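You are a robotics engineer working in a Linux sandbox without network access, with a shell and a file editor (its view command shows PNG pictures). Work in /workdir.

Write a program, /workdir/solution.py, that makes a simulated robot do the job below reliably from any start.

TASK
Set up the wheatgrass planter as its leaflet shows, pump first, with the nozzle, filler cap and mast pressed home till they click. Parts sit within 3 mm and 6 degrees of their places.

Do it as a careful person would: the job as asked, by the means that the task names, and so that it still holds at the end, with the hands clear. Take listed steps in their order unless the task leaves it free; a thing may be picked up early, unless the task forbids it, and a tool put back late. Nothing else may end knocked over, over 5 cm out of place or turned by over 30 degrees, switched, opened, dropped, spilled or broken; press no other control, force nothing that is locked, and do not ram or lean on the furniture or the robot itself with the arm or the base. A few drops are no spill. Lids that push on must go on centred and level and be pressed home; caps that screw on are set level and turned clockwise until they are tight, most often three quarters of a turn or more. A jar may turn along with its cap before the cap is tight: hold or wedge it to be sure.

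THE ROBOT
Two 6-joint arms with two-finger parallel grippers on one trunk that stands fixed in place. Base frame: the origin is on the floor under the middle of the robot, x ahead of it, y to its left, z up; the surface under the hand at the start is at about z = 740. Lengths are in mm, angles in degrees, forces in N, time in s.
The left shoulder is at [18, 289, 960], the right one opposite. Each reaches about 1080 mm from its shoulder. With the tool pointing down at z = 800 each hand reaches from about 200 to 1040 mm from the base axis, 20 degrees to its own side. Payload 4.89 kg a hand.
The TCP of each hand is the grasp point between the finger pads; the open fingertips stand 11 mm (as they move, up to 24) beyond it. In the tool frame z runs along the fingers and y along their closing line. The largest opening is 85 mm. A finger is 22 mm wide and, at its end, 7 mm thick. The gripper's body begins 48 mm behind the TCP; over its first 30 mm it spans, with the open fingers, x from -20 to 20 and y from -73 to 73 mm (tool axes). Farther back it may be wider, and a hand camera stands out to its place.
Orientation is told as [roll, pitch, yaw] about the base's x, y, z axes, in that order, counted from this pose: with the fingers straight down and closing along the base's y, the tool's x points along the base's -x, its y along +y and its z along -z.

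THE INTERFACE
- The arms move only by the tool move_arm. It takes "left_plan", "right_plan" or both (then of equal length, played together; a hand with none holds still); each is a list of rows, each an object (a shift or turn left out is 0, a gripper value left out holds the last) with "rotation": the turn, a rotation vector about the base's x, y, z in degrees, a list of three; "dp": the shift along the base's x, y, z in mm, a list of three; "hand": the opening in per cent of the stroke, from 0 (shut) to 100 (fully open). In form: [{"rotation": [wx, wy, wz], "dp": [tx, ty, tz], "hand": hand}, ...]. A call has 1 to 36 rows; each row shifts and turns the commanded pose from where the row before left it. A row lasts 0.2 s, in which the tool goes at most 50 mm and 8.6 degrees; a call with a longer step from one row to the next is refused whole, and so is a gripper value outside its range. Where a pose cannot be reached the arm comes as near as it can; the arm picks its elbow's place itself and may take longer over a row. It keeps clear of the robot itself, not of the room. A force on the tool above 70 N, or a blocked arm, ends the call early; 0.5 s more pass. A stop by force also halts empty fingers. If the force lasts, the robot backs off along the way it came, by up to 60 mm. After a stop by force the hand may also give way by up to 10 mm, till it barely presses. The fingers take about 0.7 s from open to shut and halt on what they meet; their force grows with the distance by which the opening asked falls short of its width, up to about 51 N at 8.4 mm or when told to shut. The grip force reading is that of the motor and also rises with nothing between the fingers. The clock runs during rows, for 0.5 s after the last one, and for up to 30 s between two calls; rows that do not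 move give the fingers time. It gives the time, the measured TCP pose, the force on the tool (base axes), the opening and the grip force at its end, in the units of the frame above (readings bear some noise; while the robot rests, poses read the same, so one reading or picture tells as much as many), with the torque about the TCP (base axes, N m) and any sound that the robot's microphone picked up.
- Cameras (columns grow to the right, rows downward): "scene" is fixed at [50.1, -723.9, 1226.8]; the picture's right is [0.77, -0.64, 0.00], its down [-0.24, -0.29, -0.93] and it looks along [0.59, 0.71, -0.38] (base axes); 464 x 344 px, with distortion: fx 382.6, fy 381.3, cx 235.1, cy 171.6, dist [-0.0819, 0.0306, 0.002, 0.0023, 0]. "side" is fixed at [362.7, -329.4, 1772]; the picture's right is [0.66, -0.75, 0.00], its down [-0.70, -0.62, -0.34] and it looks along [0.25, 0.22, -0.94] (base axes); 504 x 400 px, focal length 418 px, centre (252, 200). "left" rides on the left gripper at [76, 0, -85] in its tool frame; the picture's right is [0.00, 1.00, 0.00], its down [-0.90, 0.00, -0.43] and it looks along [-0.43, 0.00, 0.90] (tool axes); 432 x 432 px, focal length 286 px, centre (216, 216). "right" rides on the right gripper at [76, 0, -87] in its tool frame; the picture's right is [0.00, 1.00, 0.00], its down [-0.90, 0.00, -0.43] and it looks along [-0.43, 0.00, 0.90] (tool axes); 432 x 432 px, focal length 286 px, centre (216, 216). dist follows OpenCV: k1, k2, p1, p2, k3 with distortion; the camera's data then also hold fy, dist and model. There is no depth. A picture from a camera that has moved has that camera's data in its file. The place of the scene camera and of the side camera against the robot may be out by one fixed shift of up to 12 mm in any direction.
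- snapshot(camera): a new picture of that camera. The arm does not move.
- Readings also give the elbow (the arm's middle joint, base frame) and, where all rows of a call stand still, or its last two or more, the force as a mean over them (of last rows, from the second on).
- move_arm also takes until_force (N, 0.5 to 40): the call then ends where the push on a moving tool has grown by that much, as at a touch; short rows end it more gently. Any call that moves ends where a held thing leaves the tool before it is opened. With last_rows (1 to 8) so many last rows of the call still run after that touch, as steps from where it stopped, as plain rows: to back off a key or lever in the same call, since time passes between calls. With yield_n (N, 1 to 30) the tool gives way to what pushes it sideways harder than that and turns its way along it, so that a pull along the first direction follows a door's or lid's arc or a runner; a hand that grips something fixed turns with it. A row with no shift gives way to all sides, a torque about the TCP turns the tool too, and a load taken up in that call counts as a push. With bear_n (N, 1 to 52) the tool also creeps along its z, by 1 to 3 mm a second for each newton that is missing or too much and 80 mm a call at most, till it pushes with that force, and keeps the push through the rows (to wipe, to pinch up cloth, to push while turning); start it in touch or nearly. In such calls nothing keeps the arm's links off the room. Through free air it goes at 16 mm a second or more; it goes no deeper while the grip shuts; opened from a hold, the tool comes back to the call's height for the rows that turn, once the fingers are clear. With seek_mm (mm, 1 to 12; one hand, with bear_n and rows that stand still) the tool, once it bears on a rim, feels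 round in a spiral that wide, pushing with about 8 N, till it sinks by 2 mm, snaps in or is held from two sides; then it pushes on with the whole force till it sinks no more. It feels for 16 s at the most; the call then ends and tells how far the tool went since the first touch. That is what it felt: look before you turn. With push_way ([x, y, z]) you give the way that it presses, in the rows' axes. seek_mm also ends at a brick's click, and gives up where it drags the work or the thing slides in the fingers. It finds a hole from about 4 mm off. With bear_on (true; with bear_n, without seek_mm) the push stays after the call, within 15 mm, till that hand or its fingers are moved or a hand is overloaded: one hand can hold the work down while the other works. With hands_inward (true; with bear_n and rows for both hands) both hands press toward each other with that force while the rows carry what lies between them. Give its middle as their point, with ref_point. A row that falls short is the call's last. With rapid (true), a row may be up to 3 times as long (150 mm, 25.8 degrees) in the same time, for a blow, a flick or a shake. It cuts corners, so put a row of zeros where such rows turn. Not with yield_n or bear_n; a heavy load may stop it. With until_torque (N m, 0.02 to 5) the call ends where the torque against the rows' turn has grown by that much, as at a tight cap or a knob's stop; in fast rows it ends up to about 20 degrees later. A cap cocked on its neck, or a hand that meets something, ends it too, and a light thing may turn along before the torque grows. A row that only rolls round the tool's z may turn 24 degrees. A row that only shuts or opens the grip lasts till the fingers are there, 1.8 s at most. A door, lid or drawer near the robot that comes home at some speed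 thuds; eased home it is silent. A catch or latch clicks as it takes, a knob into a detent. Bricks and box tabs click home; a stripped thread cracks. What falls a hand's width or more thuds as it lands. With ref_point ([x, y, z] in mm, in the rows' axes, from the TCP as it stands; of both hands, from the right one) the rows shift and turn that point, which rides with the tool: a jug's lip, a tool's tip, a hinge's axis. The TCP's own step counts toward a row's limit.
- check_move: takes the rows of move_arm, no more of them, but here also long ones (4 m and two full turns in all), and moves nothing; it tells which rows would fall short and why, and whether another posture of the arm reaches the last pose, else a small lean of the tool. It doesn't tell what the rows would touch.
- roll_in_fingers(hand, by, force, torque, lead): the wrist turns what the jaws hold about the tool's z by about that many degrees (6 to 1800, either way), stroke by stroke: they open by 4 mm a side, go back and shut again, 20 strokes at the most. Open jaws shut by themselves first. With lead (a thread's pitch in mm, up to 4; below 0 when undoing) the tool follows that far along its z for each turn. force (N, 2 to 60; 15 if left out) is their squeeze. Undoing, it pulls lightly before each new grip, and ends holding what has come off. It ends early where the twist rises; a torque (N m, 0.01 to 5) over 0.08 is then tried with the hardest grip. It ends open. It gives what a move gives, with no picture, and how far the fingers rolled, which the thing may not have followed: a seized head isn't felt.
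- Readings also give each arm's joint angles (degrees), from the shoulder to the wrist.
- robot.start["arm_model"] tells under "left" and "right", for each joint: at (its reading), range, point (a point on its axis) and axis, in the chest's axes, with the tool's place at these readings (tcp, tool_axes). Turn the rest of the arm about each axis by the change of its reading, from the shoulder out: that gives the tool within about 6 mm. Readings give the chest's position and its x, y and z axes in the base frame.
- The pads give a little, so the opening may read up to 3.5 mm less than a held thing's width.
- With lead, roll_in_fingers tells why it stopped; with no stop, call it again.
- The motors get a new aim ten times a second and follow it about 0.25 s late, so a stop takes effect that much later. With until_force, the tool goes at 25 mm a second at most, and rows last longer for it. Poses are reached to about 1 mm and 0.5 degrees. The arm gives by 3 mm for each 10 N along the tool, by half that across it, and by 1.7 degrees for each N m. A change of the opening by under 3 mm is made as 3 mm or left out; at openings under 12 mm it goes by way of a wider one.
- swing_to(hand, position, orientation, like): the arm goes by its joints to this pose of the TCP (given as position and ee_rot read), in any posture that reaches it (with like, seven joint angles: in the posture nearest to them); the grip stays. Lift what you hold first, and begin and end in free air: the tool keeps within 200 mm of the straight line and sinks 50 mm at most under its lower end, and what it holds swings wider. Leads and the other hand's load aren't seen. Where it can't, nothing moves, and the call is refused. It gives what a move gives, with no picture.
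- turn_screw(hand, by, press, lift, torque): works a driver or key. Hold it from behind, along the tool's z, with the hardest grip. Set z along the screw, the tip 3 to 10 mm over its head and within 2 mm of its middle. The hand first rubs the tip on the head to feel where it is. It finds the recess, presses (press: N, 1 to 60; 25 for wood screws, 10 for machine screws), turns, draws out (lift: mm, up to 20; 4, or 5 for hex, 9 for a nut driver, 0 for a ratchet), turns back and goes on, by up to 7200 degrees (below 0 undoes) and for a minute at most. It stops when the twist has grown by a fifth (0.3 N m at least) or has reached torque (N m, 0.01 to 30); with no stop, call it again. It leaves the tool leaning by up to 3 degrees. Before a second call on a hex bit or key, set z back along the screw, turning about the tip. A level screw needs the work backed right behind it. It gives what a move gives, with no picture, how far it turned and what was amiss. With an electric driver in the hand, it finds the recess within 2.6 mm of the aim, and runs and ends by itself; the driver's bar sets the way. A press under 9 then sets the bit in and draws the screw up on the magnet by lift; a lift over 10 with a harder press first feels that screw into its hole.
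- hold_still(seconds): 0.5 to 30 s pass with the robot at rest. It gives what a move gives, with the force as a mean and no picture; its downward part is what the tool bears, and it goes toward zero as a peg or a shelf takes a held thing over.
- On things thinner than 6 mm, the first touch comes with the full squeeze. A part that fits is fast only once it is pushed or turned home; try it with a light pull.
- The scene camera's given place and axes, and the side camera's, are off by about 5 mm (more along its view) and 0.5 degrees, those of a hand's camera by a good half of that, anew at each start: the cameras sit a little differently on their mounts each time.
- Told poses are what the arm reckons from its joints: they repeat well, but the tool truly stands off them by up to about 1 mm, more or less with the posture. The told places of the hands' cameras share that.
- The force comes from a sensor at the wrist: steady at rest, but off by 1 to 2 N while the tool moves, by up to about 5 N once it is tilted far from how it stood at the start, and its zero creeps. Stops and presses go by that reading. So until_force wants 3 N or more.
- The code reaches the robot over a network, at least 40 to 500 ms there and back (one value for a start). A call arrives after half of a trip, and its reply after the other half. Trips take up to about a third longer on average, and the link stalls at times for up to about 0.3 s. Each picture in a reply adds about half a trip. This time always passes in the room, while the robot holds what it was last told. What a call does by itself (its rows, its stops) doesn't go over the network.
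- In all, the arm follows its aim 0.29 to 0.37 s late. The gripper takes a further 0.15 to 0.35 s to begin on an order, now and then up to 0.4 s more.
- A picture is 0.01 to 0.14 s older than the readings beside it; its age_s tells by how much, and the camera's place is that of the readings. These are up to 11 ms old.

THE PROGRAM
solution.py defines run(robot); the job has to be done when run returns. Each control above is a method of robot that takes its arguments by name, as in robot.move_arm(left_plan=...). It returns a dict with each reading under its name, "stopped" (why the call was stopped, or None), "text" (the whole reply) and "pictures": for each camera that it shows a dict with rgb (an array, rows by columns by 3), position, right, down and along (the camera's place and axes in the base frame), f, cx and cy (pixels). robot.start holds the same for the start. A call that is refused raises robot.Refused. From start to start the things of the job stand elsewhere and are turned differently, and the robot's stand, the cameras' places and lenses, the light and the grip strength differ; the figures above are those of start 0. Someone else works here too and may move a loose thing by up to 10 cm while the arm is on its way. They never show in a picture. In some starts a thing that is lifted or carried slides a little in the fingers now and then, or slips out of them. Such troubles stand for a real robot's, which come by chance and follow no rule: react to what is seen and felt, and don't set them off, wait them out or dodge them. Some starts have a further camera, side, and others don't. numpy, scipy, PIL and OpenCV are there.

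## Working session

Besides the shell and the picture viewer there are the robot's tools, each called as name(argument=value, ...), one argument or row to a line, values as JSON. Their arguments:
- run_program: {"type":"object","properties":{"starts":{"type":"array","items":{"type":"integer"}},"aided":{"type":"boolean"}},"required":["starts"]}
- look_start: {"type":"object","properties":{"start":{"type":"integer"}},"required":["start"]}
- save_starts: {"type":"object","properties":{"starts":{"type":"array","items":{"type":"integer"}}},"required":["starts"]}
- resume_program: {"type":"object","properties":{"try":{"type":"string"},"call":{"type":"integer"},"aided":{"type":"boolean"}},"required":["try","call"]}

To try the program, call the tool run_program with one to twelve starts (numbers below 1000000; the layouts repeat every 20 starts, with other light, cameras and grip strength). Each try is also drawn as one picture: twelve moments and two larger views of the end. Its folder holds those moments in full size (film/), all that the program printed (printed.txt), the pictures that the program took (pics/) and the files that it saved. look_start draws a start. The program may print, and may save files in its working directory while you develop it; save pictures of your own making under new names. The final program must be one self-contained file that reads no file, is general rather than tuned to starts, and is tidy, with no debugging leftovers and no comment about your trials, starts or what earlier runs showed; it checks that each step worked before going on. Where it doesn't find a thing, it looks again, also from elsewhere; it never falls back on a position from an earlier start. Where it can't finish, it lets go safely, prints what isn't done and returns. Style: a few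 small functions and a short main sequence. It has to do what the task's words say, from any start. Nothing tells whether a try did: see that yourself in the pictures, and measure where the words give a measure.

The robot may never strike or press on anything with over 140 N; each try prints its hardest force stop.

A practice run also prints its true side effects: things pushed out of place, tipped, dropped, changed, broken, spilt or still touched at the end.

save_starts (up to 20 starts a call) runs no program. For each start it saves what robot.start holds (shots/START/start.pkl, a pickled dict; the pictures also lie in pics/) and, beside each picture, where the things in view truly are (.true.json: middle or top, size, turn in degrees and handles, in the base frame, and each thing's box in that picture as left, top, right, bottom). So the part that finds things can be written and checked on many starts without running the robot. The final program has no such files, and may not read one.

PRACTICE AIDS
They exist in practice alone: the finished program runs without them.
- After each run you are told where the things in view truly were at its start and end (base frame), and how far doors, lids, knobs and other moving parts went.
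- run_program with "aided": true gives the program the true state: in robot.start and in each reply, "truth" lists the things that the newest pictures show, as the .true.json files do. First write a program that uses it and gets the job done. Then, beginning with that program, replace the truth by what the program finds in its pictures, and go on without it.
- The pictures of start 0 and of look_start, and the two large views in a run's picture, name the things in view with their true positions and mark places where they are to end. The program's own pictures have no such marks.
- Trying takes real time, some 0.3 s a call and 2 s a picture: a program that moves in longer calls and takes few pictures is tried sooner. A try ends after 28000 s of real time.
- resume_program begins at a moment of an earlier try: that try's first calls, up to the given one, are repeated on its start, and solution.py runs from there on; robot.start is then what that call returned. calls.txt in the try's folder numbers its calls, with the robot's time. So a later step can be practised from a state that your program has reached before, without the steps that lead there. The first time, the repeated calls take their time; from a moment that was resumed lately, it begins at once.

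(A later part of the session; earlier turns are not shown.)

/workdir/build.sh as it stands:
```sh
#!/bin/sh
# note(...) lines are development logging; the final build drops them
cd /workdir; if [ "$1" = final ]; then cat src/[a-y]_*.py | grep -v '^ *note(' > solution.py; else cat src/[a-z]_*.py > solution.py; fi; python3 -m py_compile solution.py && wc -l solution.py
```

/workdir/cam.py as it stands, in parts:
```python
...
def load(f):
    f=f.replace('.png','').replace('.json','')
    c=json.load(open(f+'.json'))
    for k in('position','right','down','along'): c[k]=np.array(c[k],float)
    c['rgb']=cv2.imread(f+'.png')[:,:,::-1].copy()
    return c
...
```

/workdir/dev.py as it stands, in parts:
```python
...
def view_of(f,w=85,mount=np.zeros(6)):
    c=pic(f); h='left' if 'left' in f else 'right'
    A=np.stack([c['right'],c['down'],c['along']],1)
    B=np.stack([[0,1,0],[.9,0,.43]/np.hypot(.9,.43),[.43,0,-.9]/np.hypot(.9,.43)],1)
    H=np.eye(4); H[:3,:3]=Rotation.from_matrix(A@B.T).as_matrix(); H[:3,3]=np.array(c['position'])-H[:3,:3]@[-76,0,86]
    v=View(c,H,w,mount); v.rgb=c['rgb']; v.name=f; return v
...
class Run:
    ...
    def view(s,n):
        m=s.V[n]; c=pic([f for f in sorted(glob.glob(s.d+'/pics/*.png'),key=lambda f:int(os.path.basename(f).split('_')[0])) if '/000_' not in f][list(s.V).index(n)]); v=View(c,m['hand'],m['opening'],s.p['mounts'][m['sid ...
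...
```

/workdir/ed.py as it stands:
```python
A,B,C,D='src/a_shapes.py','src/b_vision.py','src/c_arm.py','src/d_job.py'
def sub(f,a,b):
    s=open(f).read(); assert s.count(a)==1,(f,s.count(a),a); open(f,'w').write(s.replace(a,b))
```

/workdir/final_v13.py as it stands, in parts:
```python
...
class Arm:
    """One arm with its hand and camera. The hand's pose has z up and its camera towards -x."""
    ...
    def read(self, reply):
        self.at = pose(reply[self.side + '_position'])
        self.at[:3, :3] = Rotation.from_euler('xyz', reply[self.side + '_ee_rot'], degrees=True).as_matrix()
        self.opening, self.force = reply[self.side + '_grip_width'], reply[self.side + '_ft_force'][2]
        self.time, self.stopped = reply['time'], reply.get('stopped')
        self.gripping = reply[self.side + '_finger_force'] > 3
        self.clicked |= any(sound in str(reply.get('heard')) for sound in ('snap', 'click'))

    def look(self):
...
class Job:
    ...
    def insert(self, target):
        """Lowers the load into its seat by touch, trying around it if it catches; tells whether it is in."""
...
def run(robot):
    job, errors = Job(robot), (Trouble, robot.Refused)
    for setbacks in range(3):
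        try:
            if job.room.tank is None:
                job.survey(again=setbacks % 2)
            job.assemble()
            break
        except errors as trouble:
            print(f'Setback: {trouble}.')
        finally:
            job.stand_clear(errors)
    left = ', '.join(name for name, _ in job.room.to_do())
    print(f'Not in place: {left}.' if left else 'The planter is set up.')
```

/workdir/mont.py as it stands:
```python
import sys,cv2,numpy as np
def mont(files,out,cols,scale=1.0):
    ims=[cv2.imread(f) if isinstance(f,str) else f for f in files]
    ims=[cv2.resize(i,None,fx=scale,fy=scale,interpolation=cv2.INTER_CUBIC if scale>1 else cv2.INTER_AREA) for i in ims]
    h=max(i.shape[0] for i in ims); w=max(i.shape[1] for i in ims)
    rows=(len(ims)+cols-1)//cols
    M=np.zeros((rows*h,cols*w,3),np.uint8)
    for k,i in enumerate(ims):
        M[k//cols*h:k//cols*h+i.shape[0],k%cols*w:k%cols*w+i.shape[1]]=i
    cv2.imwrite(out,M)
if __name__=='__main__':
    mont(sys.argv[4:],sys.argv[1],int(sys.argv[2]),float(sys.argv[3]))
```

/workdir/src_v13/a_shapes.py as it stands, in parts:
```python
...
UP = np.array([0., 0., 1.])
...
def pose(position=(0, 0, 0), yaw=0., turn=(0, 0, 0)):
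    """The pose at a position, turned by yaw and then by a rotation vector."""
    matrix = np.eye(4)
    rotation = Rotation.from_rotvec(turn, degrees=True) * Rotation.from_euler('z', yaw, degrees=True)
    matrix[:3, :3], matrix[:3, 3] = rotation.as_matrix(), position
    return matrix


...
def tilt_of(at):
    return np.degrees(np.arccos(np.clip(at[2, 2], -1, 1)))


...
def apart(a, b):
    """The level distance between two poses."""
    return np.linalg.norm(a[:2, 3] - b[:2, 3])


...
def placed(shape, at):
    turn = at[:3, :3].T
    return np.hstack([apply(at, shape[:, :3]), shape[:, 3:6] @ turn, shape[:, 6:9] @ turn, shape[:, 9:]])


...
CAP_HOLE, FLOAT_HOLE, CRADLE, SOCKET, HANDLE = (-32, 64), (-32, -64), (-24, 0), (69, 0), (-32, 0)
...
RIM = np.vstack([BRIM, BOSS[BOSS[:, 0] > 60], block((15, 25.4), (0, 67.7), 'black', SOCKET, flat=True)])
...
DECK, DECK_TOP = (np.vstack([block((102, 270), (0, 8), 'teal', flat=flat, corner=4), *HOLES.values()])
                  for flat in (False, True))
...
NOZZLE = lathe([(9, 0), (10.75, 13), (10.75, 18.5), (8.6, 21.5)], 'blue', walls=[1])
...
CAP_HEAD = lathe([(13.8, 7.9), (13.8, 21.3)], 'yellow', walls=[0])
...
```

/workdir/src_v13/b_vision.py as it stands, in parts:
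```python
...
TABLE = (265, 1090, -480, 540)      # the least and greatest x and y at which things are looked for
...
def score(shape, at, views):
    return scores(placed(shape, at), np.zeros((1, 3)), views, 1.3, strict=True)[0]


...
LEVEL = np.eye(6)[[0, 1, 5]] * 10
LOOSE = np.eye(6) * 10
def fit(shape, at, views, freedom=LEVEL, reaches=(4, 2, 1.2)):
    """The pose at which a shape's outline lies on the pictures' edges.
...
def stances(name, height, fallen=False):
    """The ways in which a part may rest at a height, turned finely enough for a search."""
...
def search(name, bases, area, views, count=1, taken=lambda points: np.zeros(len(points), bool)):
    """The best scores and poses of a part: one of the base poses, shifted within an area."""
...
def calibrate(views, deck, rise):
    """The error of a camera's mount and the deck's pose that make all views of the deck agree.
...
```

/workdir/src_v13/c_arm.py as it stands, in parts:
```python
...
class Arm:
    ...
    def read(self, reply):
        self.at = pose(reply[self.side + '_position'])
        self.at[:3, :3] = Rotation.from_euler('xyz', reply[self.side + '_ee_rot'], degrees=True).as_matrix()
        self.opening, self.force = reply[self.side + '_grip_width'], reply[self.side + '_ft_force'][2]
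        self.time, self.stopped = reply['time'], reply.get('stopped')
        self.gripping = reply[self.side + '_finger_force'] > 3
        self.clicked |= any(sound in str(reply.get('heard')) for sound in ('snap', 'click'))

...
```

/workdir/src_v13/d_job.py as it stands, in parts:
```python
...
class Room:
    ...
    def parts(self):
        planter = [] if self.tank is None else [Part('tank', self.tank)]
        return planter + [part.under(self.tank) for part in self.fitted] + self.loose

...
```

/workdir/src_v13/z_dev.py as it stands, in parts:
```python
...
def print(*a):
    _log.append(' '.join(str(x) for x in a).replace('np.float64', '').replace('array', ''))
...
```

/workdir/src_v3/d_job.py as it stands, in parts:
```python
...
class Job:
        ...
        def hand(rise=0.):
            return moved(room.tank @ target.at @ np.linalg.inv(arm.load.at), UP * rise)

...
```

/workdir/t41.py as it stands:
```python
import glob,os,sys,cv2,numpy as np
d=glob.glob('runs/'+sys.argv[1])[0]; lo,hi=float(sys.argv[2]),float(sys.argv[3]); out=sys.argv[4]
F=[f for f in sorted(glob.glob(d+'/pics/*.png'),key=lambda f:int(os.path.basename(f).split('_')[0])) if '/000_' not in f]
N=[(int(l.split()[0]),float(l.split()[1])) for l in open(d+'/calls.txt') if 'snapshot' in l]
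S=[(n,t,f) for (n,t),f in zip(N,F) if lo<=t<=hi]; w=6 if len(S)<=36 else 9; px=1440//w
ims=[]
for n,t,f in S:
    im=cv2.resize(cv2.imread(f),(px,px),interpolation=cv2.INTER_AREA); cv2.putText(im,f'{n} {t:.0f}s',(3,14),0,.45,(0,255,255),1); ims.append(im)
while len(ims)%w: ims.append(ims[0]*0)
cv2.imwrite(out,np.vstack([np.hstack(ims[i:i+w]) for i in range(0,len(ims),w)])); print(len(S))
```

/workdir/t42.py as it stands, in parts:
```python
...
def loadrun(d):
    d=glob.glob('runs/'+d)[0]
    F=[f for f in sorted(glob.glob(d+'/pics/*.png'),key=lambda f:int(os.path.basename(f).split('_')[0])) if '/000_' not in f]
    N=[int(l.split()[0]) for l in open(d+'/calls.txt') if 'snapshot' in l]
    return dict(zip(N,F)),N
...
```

View /workdir/v/a.png

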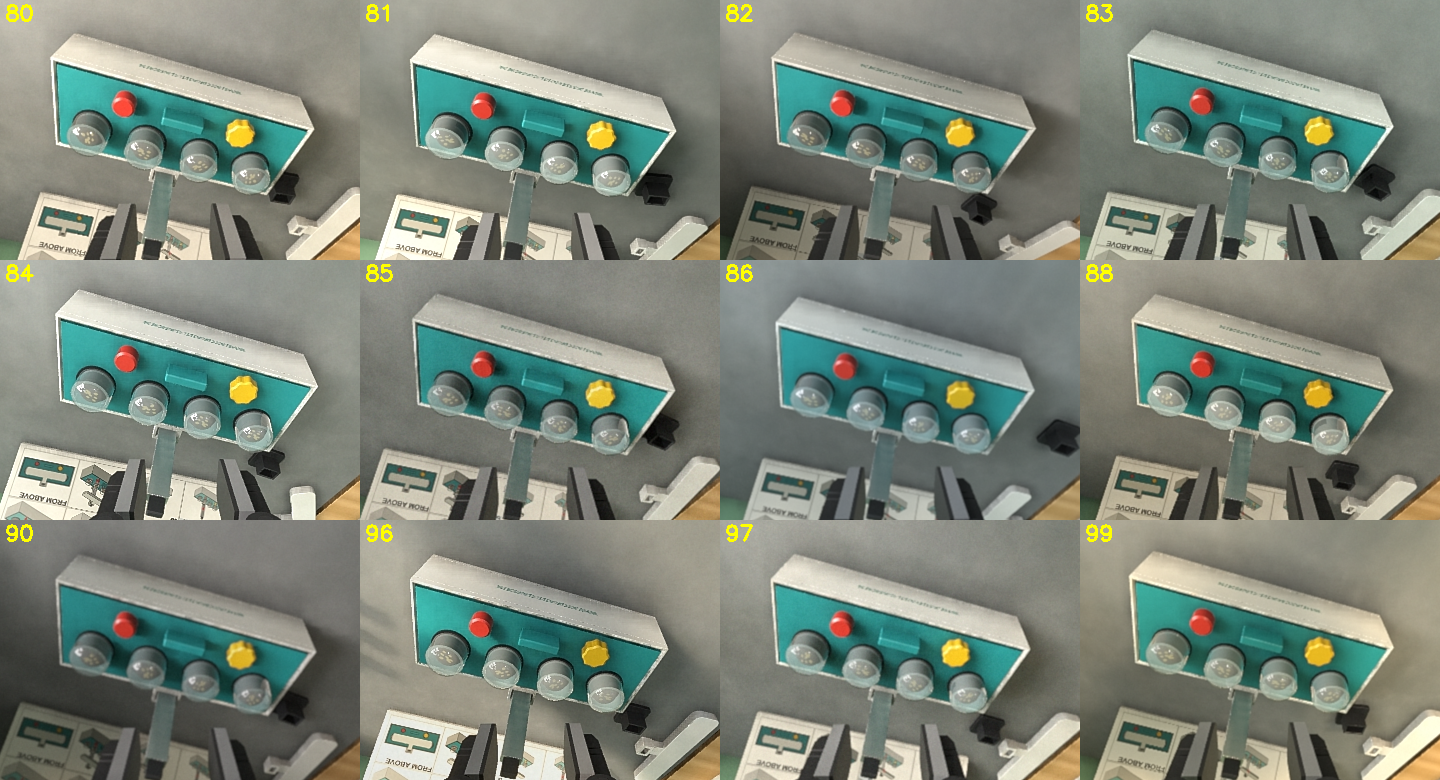

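View /workdir/v/b.png

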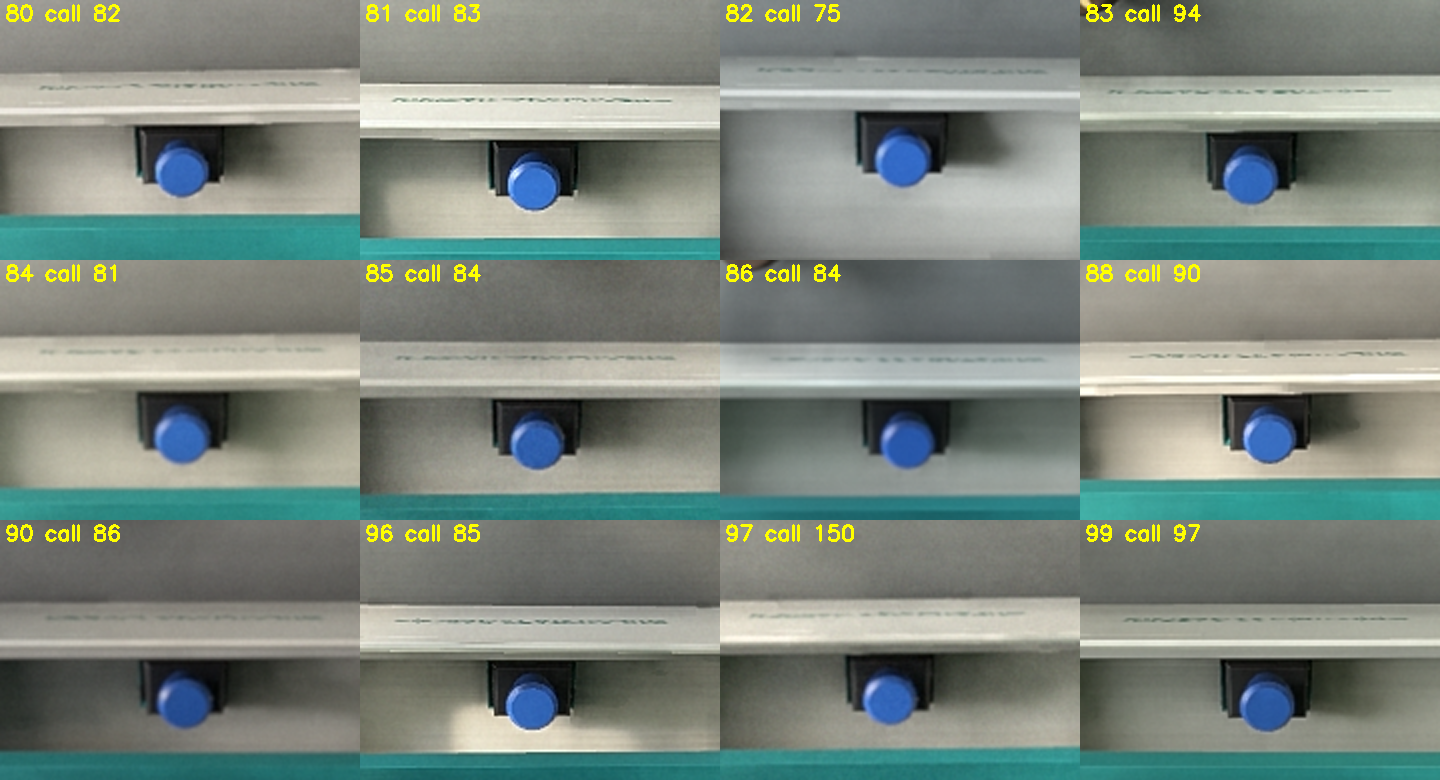

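View /workdir/v/c.png

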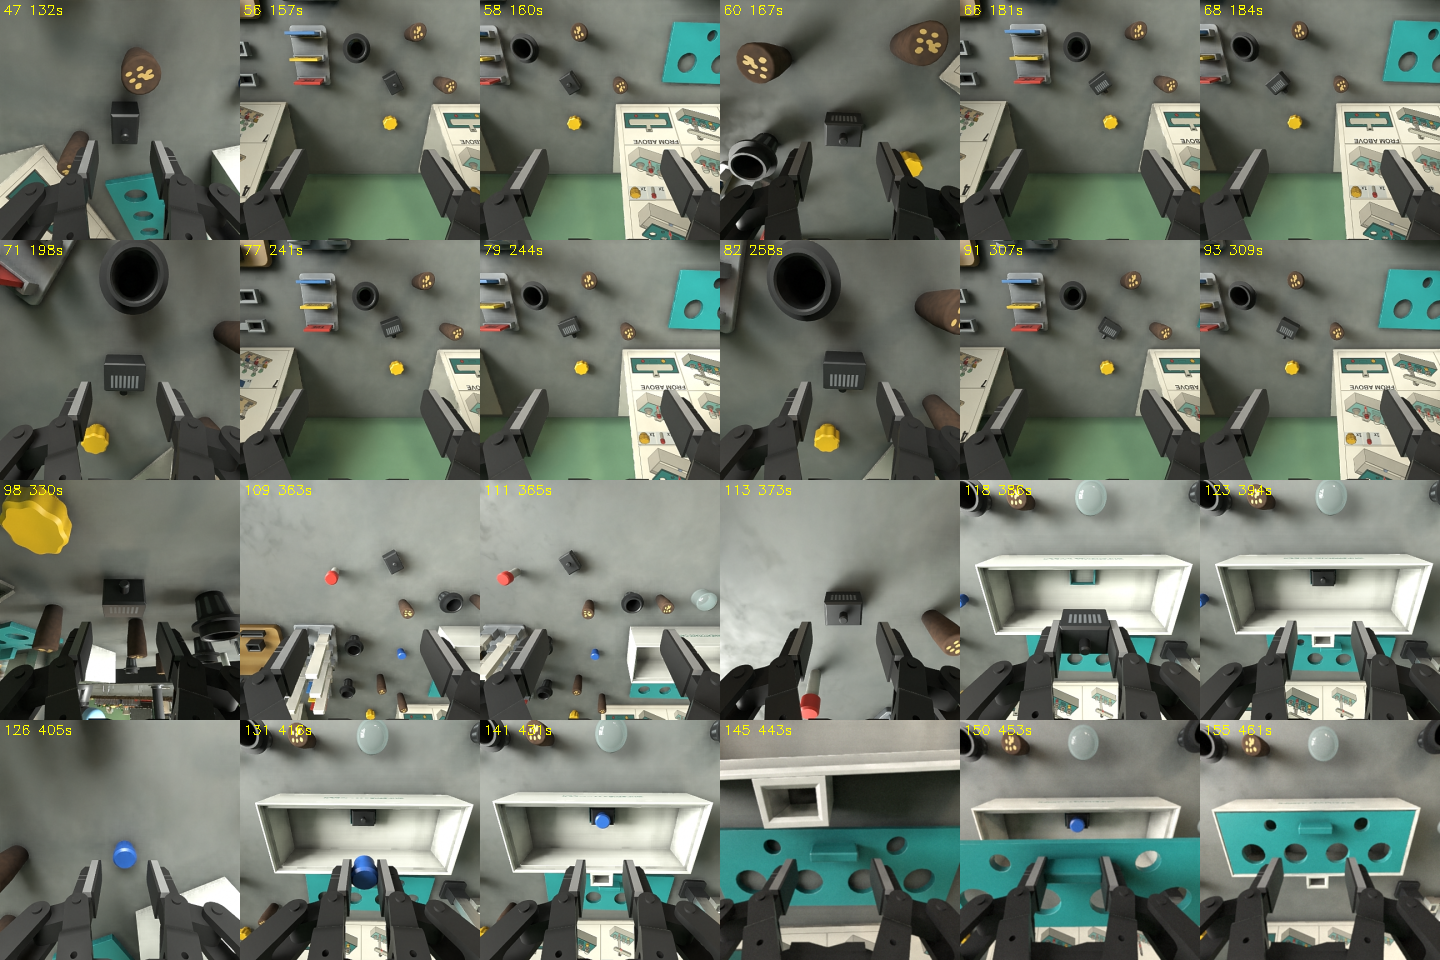

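```bash
cd /workdir && cat > t45.py <<'EOF'
from t42 import *
from multiprocessing import Pool
TANK={80:(625,0),81:(625,50),82:(625,0),83:(625,100),84:(575,50),85:(625,100),86:(575,50),88:(575,0),90:(625,150),96:(575,50),97:(575,50),99:(575,50)}
def one(s):
    M,N=loadrun(f'043_start{s}')
    L=[n for n in N if 'left' in M[n]][:9]; Rr=[n for n in N if 'right' in M[n]][:9]
    mounts={}; deck=None
    for side,ns in (('left',L),('right',Rr)):
        V=[view_of(M[n]) for n in ns]
        if deck is None: deck=search('deck',stances('deck',740),TABLE,V[:5])[0][1]
        mounts[side],deck=calibrate(V,deck,0)
    vw=lambda n,w=40:view_of(M[n],w,mounts['left' if 'left' in M[n] else 'right'])
    allv={n:vw(n) for n in N[19:]}
    rev=[v for n,v in allv.items() if abs(tilt_of(v.hand)-20)<1 and v.hand[2,3]>880][-4:]
    tank=fit(np.vstack([RIM,placed(DECK_TOP,pose(UP*62))]),pose((*TANK[s],740)),rev,LEVEL,(6,3,1.5))
    out=[]
    at=tank@pose((*CAP_HOLE,62)); seen=fit(CAP_HEAD,at,rev,LOOSE[:3],(4,2,1.2)); out.append(f'cap {(seen-at)[:3,3].round(1)} {score(CAP_HEAD,seen,rev):.2f}')
    nz=[]
    for n,v in allv.items():
        rgb=v.rgb.astype(int); blue=(rgb[...,2]>rgb[...,0]*1.8+15)&(rgb[...,2]>rgb[...,1]*1.35)
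        if tilt_of(v.hand)<3 and abs(v.hand[2,3]-930)<4 and apart(v.hand,tank)<60 and blue[110:220,190:245].sum()>150: nz.append(v)
    at=tank@pose((*CRADLE,28)); seen=fit(NOZZLE,at,nz[-2:],LOOSE[:3],(4,2,1.2)); out.append(f'nozzle {(seen-at)[:3,3].round(1)} {score(NOZZLE,seen,nz[-2:]):.2f} n{len(nz)}')
    return f'{s} '+' | '.join(out)
with Pool(2) as p:
    for l in p.imap(one,TANK): print(l,flush=True)
EOF
timeout 500 python t45.py; grep -h "push True\|top press" runs/041_start*/log.txt runs/034_start5*/log.txt | head -24
cat > solution.py <<'EOF'
def run(robot):
    r = robot.start
    print({k: r[k] for k in r if k in ('time', 'left_position', 'right_position', 'left_ft_force', 'right_ft_force', 'stopped', 'heard')})
EOF
```

```text
80 cap [-0.9 -1.3  4.7] 0.93 | nozzle [ 0.8 -0.7  9. ] 0.92 n2
81 cap [-0.4 -0.9  4.2] 0.94 | nozzle [-0.8 -0.3  9.6] 0.92 n2
82 cap [-1.9 -2.4  5.7] 0.95 | nozzle [ 0.1 -0.7  8.6] 0.89 n1
83 cap [-1.8 -0.8  5.7] 0.95 | nozzle [-1.2 -0.9 10.8] 0.77 n2
84 cap [-2.4 -2.   5.8] 0.96 | nozzle [-0.6 -1.3  9.1] 0.94 n2
85 cap [-1.8 -1.5  5.8] 0.92 | nozzle [ 1.5 -0.4  3.8] 0.88 n2
86 cap [-2.1 -2.5  6.6] 0.94 | nozzle [-3.5 -0.2 15. ] 0.77 n1
88 cap [-1.8 -2.4  6.1] 0.97 | nozzle [-0.9 -1.1  7.9] 0.92 n2
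90 cap [-1.9 -2.   5.6] 0.92 | nozzle [-0.8 -0.7  9.7] 0.87 n2
96 cap [-1.  -1.5  5. ] 0.96 | nozzle [ 0.4 -0.5  6.6] 0.90 n2
97 cap [-2.2 -2.4  6.4] 0.97 | nozzle [ 1.8 -0.8  3.8] 0.88 n2
99 cap [-2.6 -1.3  6.9] 0.97 | nozzle [ 0.1 -0.8  7. ] 0.89 n2
  push True [1.4 0.4 0.3]
  push True [-0.1  0.7 -1.8]
  push True [-0.5  0.2 -0.7]
  top press False [-0.5  0.3  0.7]
  push True [ 0.9  0.5 -7.4]
  top press True [-0.1 -0.  -1.4]
  push True [-0.9 -0.1 -0.4]
  top press False [-0.7  0.1  0.5]
  push True [ 1.4  0.9 -1.7]
  top press True [ 1.7  0.5 -1.6]
  push True [-0.3  0.3 -0.5]
  top press False [-0.4 -0.7  0.9]
  push True [ 1.4  1.1 -3.5]
  push True [-1.2  0.8  0.5]
  push True [-0.9  0.  -0.6]
  top press False [ 0.7 -0.5  0.5]
  push True [ 0.9  0.9 -1.5]
  push True [ 0.1 -0.2 -2.5]
  push True [-0.6 -0.3 -0.7]
  top press False [-0.9  0.1  0.5]
  push True [ 1.3  0.6 -5. ]
  push True [-0.1  0.5 -2.6]
  push True [ 1.5  1.1 -7.4]
  top press False [ 0.7 -0.5  0.4]
```

resume_program(
  try="043_start97",
  call=141,
)

```text
start 97: the program ran to its end; ended at 431 s after 0 calls; force stops 0; side effects: none; picture: runs/044_start97/film.png
truly, at the start (base frame, mm): black water pump middle [722.0, -171.0, 759.0], turned 73.0 degrees; teal planter deck middle [734.0, 66.0, 755.0], turned -92.0 degrees; black net pot middle [431.0, 215.0, 761.0], turned -2.0 degrees; brown seed pod middle [696.0, -226.0, 764.0], turned 101.0 degrees; clear dome middle [486.0, 293.0, 757.0], turned -89.0 degrees; black net pot middle [559.0, -298.0, 761.0], turned 173.0 degrees; brown seed pod middle [455.0, -188.0, 764.0], turned -8.0 degrees; clear dome middle [440.0, 61.0, 757.0], turned -104.0 degrees; black net pot middle [720.0, -320.0, 761.0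], turned 157.0 degrees; brown seed pod middle [781.0, -158.0, 764.0], turned -71.0 degrees; clear dome middle [571.0, 297.0, 757.0], turned -113.0 degrees; black net pot middle [440.0, -97.0, 761.0], turned 14.0 degrees; brown seed pod middle [443.0, -30.0, 764.0], turned 82.0 degrees; clear dome middle [336.0, 339.0, 757.0], turned 162.0 degrees; red level float middle [381.0, -335.0, 767.0], turned -165.0 degrees; white lamp hood middle [763.0, 345.0, 750.0], turned -180.0 degrees
truly, at the end (base frame, mm): black water pump middle [552.0, 51.0, 764.0], turned 90.0 degrees; teal planter deck middle [734.0, 66.0, 755.0], turned -92.0 degrees; black net pot middle [431.0, 215.0, 761.0], turned -2.0 degrees; brown seed pod middle [696.0, -226.0, 764.0], turned 101.0 degrees; clear dome middle [486.0, 293.0, 757.0], turned -89.0 degrees; black net pot middle [559.0, -298.0, 761.0], turned 173.0 degrees; brown seed pod middle [455.0, -188.0, 764.0], turned -8.0 degrees; clear dome middle [440.0, 61.0, 757.0], turned -104.0 degrees; black net pot middle [720.0, -320.0, 761.0], turned 157.0 degrees; brown seed pod middle [781.0, -158.0, 764.0], turned -71.0 degrees; clear dome middle [571.0, 297.0, 757.0], turned -113.0 degrees; black net pot middle [440.0, -97.0, 761.0], turned 14.0 degrees; brown seed pod middle [443.0, -30.0, 764.0], turned 82.0 degrees; clear dome middle [336.0, 339.0, 757.0], turned 162.0 degrees; red level float middle [381.0, -335.0, 767.0], turned -165.0 degrees; white lamp hood middle [763.0, 345.0, 750.0], turned -180.0 degrees
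{'stopped': None, 'time': 431.0, 'left_position': [430.0, 429.6, 1039.8], 'left_ft_force': [-0.4, -0.8, 0.0], 'right_position': [552.3, 51.3, 929.1], 'right_ft_force': [0.4, 0.3, -0.2]}
```

```bash
cd /workdir && cat > t46.py <<'EOF'
from dev import *
for r in ('041_start87','041_start5','034_start50','034_start53','034_start60','034_start64'):
    R=Run(r); log=open(R.d+'/log.txt').read().split('\n')
    i=[k for k,l in enumerate(log) if l.startswith('cap (')][-1]; j=[k for k,l in enumerate(log) if k>i and l.startswith('mast (')][0]
    ns=[n for n,m in R.V.items() if abs(tilt_of(m['hand'])-20)<1 and m['hand'][2,3]>880 and n>60][-4:]; rev=[R.view(n) for n in ns]
    tank=rev[-1].parts[0][1].copy(); tank[2,3]=740; tank=fit(np.vstack([RIM,placed(DECK_TOP,pose(UP*62))]),tank,rev,LEVEL,(6,3,1.5))
    at=tank@pose((*CAP_HOLE,62)); seen=fit(CAP_HEAD,at,rev,LOOSE[:3],(4,2,1.2))
    print(r,(seen-at)[:3,3].round(1),[l.strip() for l in log[i:j] if 'heard' in l or 'push' in l or 'top press' in l])
EOF
python t46.py; python t41.py 043_start97 840 1075 v/c.png; awk '{printf "%s:%s%s ", $1,$2,($4=="snapshot"?"*":($4=="check_move"?"c":""))}' runs/043_start97/calls.txt | cut -c3400-
```

```text
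041_start87 [-1.8 -0.8  5.6] ['push False [-0.3  0.3  5.5]', '[290 heard snap; stopped None]', 'top press True [-0.1 -0.  -1.4]']
041_start5 [-0.5 -1.4  5.2] ['[283 heard snap; stopped None]', '[284 heard pop; stopped None]', 'push True [-0.1  0.7 -1.8]']
034_start50 [-3.  -1.5  7.1] ['push False [-1.1  1.4  2.6]', '[282 heard snap; stopped None]', 'top press True [ 1.7  0.5 -1.6]']
034_start53 [-0.8 -1.5  4.6] ['[273 heard snap; stopped None]', 'push True [ 0.1 -0.2 -2.5]']
034_start60 [-3.  -2.8  7.3] ['[325 heard snap; stopped None]', 'push True [ 0.4  1.5 -1.9]']
034_start64 [-1.3 -2.   5.1] ['[366 heard snap; stopped None]', 'push True [-0.7 -0.4 -0.3]']
19
:911.8 349:920.0 350:922.6 351:922.8* 352:924.8 353:926.4 354:928.0 355:929.4 356:931.0 357:932.0 358:933.9 359:935.5 360:936.6 361:938.0 362:940.2 363:941.8 364:942.9 365:944.3 366:945.5 367:945.7* 368:949.5 369:949.8* 370:952.7 371:952.9* 372:957.5 373:961.4 374:966.2 375:966.5* 376:967.7 377:972.1 378:974.4 379:978.7 380:978.9* 381:980.3 382:982.8 383:984.4 384:986.0 385:987.0 386:988.6 387:989.6 388:991.9 389:993.3 390:994.4 391:994.6* 392:998.1 393:998.4* 394:1001.3 395:1001.5* 396:1007.5 397:1017.3 398:1017.5* 399:1018.7 400:1021.1 401:1022.7 402:1031.0 403:1037.5 404:1037.8* 405:1039.1 406:1041.1 407:1042.7 408:1043.7 409:1043.9* 410:1045.1 411:1046.1 412:1047.2 413:1049.3 414:1050.9 415:1052.5 416:1053.6 417:1055.8 418:1057.0 419:1058.2 420:1060.5 421:1061.7 422:1061.9* 423:1069.7 
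```

resume_program(
  try="043_start97",
  call=422,
)

```text
start 97: the program ran to its end; ended at 1060 s after 0 calls; force stops 0; side effects: none; picture: runs/045_start97/film.png
truly, at the start (base frame, mm): black water pump middle [722.0, -171.0, 759.0], turned 73.0 degrees; teal planter deck middle [734.0, 66.0, 755.0], turned -92.0 degrees; black net pot middle [431.0, 215.0, 761.0], turned -2.0 degrees; brown seed pod middle [696.0, -226.0, 764.0], turned 101.0 degrees; clear dome middle [486.0, 293.0, 757.0], turned -89.0 degrees; black net pot middle [559.0, -298.0, 761.0], turned 173.0 degrees; brown seed pod middle [455.0, -188.0, 764.0], turned -8.0 degrees; clear dome middle [440.0, 61.0, 757.0], turned -104.0 degrees; black net pot middle [720.0, -320.0, 761.0], turned 157.0 degrees; brown seed pod middle [781.0, -158.0, 764.0], turned -71.0 degrees; clear dome middle [571.0, 297.0, 757.0], turned -113.0 degrees; black net pot middle [440.0, -97.0, 761.0], turned 14.0 degrees; brown seed pod middle [443.0, -30.0, 764.0], turned 82.0 degrees; clear dome middle [336.0, 339.0, 757.0], turned 162.0 degrees; red level float middle [381.0, -335.0, 767.0], turned -165.0 degrees; white lamp hood middle [763.0, 345.0, 750.0], turned -180.0 degrees
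truly, at the end (base frame, mm): teal planter deck middle [575.0, 51.0, 817.0], turned -90.0 degrees; black net pot middle [590.0, 147.0, 801.0], turned -11.0 degrees; brown seed pod middle [588.0, -45.0, 807.0], turned 91.0 degrees; clear dome middle [588.0, 18.0, 830.0], turned -109.0 degrees; black net pot middle [589.0, 18.0, 801.0], turned -107.0 degrees; brown seed pod middle [588.0, 19.0, 807.0], turned -8.0 degrees; clear dome middle [588.0, -46.0, 830.0], turned -103.0 degrees; black net pot middle [588.0, -45.0, 801.0], turned -111.0 degrees; brown seed pod middle [590.0, 83.0, 807.0], turned 138.0 degrees; clear dome middle [589.0, 83.0, 830.0], turned -98.0 degrees; black net pot middle [590.0, 84.0, 801.0], turned -36.0 degrees; brown seed pod middle [589.0, 147.0, 807.0], turned 80.0 degrees; clear dome middle [590.0, 148.0, 830.0], turned 87.0 degrees; red level float middle [544.0, -13.0, 799.0], turned -165.0 degrees; white lamp hood middle [611.0, 50.0, 920.0], turned -90.0 degrees; yellow filler cap middle [543.0, 115.0, 813.0], turned 91.0 degrees
{'stopped': None, 'time': 1059.8, 'left_position': [641.4, 48.3, 1000.6], 'left_ft_force': [-0.3, -1.0, -0.4], 'right_position': [431.4, -429.0, 1046.1], 'right_ft_force': [0.9, -0.5, 0.4]}
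```

View /workdir/v/c.png

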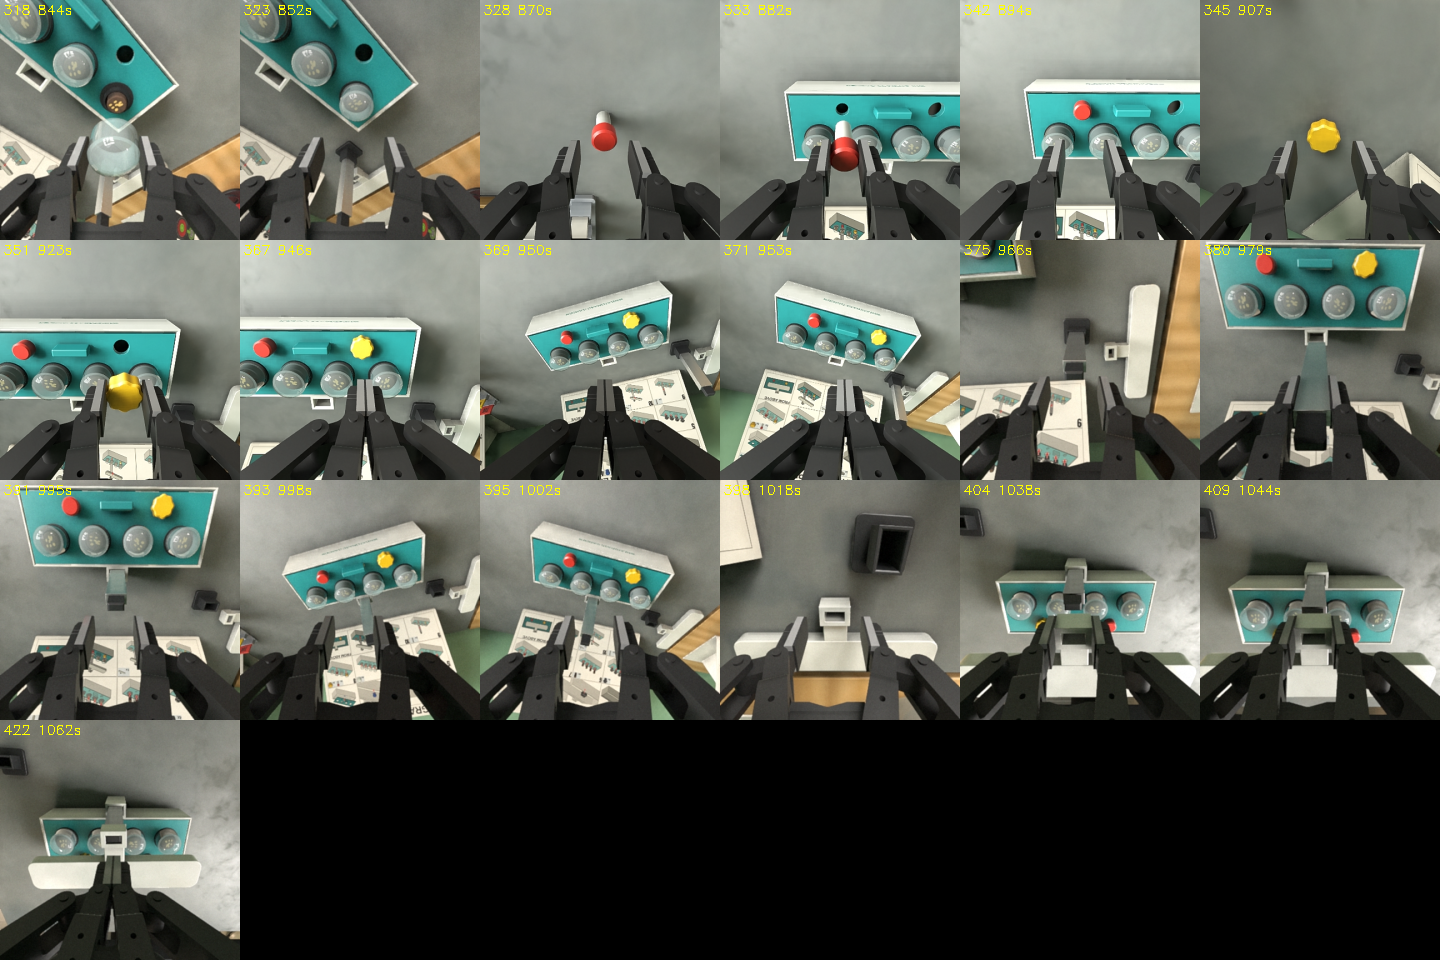

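```bash
cd /workdir && cp final_v13.py solution.py; grep -h -o "heard [^;]*" runs/*/log.txt | sort | uniq -c; grep -n "heard.*pop" runs/*/log.txt | cut -c1-150 | head -40; python - <<'EOF'
import json
C=json.load(open('runs/041_start5/calls.json'))
for c in C[279:289]: print(c['n'],c['name'],c['kw'],c['dp'],c.get('time'),c.get('right_position'),c.get('right_ft_force'),c.get('right_ft_torque'),c.get('right_grip_width'),c.get('heard'),c.get('stopped'))
EOF
```

```text
     44 heard None
      1 heard pop
    201 heard snap
    217 heard thud
      3 heard thud, thud
runs/041_start5/log.txt:251:    [284 heard pop; stopped None]
280 snapshot {'camera': 'right'} [] None None None None None None None
281 move_arm {'right_plan': 5} [[3.23, -0.46, -73.45]] 612.4 [592.0, 162.8, 853.8] [-0.5, 0.1, -0.6] [-0.01, -0.09, 0.02] 29.3 None None
282 move_arm {'right_plan': 8, 'until_force': 5} [[-0.77, 0.75, -28.0]] 614.4 [591.3, 164.1, 835.9] [-0.3, 0.4, 0.8] [-0.08, -0.02, 0.0] 29.3 None stopped in row 7 (right hand): the force on the tool changed by as much as was asked; the commanded pose now lies on the row's line, as far along as the tool got
283 move_arm {'right_plan': 4, 'bear_n': 35, 'push_way': [0, 0, -1]} [[0, 0, 0]] 615.9 [591.0, 164.1, 834.9] [-6.3, -6.4, 32.5] [-0.11, 0.12, -0.04] 29.3 snap None
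284 move_arm {'right_plan': 1} [[0.0, 0.0, 9.75]] 616.7 [591.1, 164.3, 835.7] [-1.3, 0.4, 14.8] [-0.03, -0.05, 0.01] 29.3 pop None
285 move_arm {'right_plan': 1} [[0, 0, 0]] 618.4 [590.9, 164.1, 835.9] [0.2, 0.1, -0.7] [-0.04, 0.0, 0.01] 37.6 None None
286 move_arm {'right_plan': 4} [[0.0, 0.0, 94.02]] 619.8 [591.1, 163.9, 921.8] [0.0, 0.3, -0.7] [-0.05, -0.03, 0.0] 37.6 None None
287 move_arm {'right_plan': 1, 'until_force': 8} [[-0.1, 0.2, 7.12]] 620.7 [590.8, 163.9, 928.2] [-0.3, 0.0, -1.2] [-0.02, -0.09, 0.01] 37.6 None None
288 snapshot {'camera': 'right'} [] None None None None None None None
289 move_arm {'right_plan': 11} [[-69.84, -55.95, 91.01]] 624.1 [521.5, 107.7, 1019.0] [0.9, 0.9, -0.6] [-0.14, 0.07, -0.02] 37.6 None None
```

```bash
cd /workdir && cat > solution.py <<'EOF'
def run(robot):
    def show(tag, r):
        print(tag, {k: r.get(k) for k in ('time', 'right_position', 'right_ft_force', 'right_grip_width', 'heard')}, bool(r.get('stopped')))
        return r
    show('start', robot.start)
    show('open', robot.move_arm(right_plan=[{'hand': 44}]))
    show('rise', robot.move_arm(right_plan=[{'dp': [0, 0, 10]}] * 5))
    show('shut', robot.move_arm(right_plan=[{'hand': 0}]))
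    show('lower', robot.move_arm(right_plan=[{'dp': [0, 0, -4]}] * 12, until_force=5))
    for _ in range(2):
        show('press', robot.move_arm(right_plan=[{}] * 4, bear_n=44, push_way=[0, 0, -1]))
    show('rise', robot.move_arm(right_plan=[{'dp': [0, 0, 15]}] * 5))
EOF
```

```text
(no output)
```

resume_program(
  try="041_start5",
  call=284,
)

```text
start 5: the program ran to its end; ended at 628 s after 7 calls; force stops 0; side effects: none; picture: runs/046_start5/film.png
truly, at the start (base frame, mm): black water pump middle [788.0, -97.0, 759.0], turned 125.0 degrees; teal planter deck middle [782.0, 84.0, 755.0], turned -90.0 degrees; black net pot middle [753.0, -185.0, 761.0], turned 176.0 degrees; brown seed pod middle [514.0, 92.0, 764.0], turned 53.0 degrees; clear dome middle [560.0, 365.0, 757.0], turned -48.0 degrees; black net pot middle [574.0, -102.0, 761.0], turned -107.0 degrees; brown seed pod middle [375.0, 60.0, 764.0], turned -48.0 degrees; clear dome middle [428.0, 125.0, 757.0], turned 126.0 degrees; black net pot middle [823.0, -166.0, 761.0], turned -106.0 degrees; brown seed pod middle [636.0, -92.0, 764.0], turned -102.0 degrees; clear dome middle [462.0, 378.0, 757.0], turned 124.0 degrees; black net pot middle [402.0, -128.0, 761.0], turned 68.0 degrees; brown seed pod middle [841.0, -271.0, 764.0], turned 118.0 degrees; clear dome middle [510.0, 176.0, 757.0], turned 145.0 degrees; red level float middle [682.0, -174.0, 767.0], turned -162.0 degrees; white lamp hood middle [821.0, 396.0, 750.0], turned -174.0 degrees
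truly, at the end (base frame, mm): black water pump middle [602.0, 101.0, 764.0], turned 90.0 degrees; teal planter deck middle [626.0, 101.0, 817.0], turned -90.0 degrees; black net pot middle [639.0, 4.0, 801.0], turned 175.0 degrees; brown seed pod middle [640.0, 197.0, 807.0], turned 52.0 degrees; clear dome middle [640.0, 132.0, 830.0], turned -93.0 degrees; black net pot middle [640.0, 197.0, 801.0], turned -158.0 degrees; brown seed pod middle [641.0, 132.0, 807.0], turned -47.0 degrees; clear dome middle [638.0, 4.0, 830.0], turned 125.0 degrees; black net pot middle [639.0, 69.0, 801.0], turned -108.0 degrees; brown seed pod middle [639.0, 70.0, 807.0], turned -12.0 degrees; clear dome middle [640.0, 197.0, 830.0], turned -11.0 degrees; black net pot middle [641.0, 132.0, 801.0], turned 68.0 degrees; brown seed pod middle [640.0, 4.0, 807.0], turned -142.0 degrees; clear dome middle [639.0, 69.0, 830.0], turned 116.0 degrees; red level float middle [595.0, 37.0, 799.0], turned -162.0 degrees; white lamp hood middle [821.0, 396.0, 750.0], turned -174.0 degrees
start {'time': 616.7, 'right_position': [591.1, 164.3, 835.6], 'right_ft_force': [-1.3, 0.4, 14.8], 'right_grip_width': 29.3, 'heard': 'pop'} False
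open {'time': 618.4, 'right_position': [590.9, 164.1, 835.8], 'right_ft_force': [0.2, 0.1, -0.7], 'right_grip_width': 37.6, 'heard': None} False
rise {'time': 620.1, 'right_position': [590.9, 164.0, 877.3], 'right_ft_force': [0.3, 0.7, -1.2], 'right_grip_width': 37.6, 'heard': None} False
shut {'time': 621.6, 'right_position': [591.0, 164.0, 876.9], 'right_ft_force': [0.1, 0.5, -1.3], 'right_grip_width': 0.0, 'heard': None} False
lower {'time': 623.9, 'right_position': [590.7, 163.8, 850.6], 'right_ft_force': [0.4, 0.9, 1.1], 'right_grip_width': 0.0, 'heard': None} True
press {'time': 625.3, 'right_position': [590.2, 164.1, 848.7], 'right_ft_force': [-7.9, -5.3, 39.3], 'right_grip_width': 0.0, 'heard': 'snap'} False
press {'time': 626.8, 'right_position': [590.3, 164.1, 848.6], 'right_ft_force': [-9.4, -7.0, 44.2], 'right_grip_width': 0.0, 'heard': None} False
rise {'time': 628.4, 'right_position': [590.9, 164.1, 900.8], 'right_ft_force': [0.0, 0.4, -1.4], 'right_grip_width': 0.0, 'heard': None} False
```

```bash
cd /workdir && python - <<'EOF'
from ed import *
sub(C,'''        self.clicked |= any(sound in str(reply.get('heard')) for sound in ('snap', 'click'))
''','''        heard = str(reply.get('heard'))
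        latest = max(('snap', 'click', 'pop'), key=heard.rfind)
        if latest in heard:
            self.clicked = latest != 'pop'      # a catch pops as it lets go again
''')
import glob,re
n=bad=0
for f in sorted(glob.glob('runs/03[0-4]*/log.txt')+glob.glob('runs/041*/log.txt')):
    L=open(f).read().split('\n')
    if 'The planter is set up.' not in L: continue
    step=None; last={}
    for l in L:
        if l[:1].isalpha() and '(' in l: step=l.split()[0]
        m=re.search(r'heard (.*);',l)
        if m and re.search('snap|pop',m.group(1)): last[step]=m.group(1)
    n+=1
    if any(last.get(k)!='snap' for k in ('nozzle','cap','mast')): bad+=1; print(f,last)
print(n,'finished logged runs,',bad,'without three lasting snaps')
EOF
./build.sh final && cp -r src src_v14 && cp solution.py final_v14.py && md5sum solution.py && diff final_v13.py solution.py; python - <<'EOF'
import sys; sys.path.insert(0,'/workdir')
import solution as s
a=s.Arm.__new__(s.Arm); a.side='left'; a.clicked=False
base={'left_position':[0,0,0],'left_ee_rot':[0,0,0],'left_grip_width':1,'left_ft_force':[0,0,0],'time':0,'left_finger_force':0}
for h in (None,'thud','snap',None,'thud','pop',None,'pop, snap','snap, pop','click'):
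    a.read({**base,'heard':h}); print(h,a.clicked,end=' | ')
EOF
grep -n "^PATIENCE" solution.py
```

```text
runs/033_start37/log.txt {'mast': 'snap'}
runs/041_start5/log.txt {'nozzle': 'snap', 'cap': 'pop', 'mast': 'snap'}
14 finished logged runs, 2 without three lasting snaps
1571 solution.py
217aa005928e9a8e358099c0f1537a7f  solution.py
702c702,705
<         self.clicked |= any(sound in str(reply.get('heard')) for sound in ('snap', 'click'))
---
>         heard = str(reply.get('heard'))
>         latest = max(('snap', 'click', 'pop'), key=heard.rfind)
>         if latest in heard:
>             self.clicked = latest != 'pop'      # a catch pops as it lets go again
None False | thud False | snap True | None True | thud True | pop False | None False | pop, snap True | snap, pop False | click True | 661:PATIENCE = 3000     # seconds after which the job is given up
```

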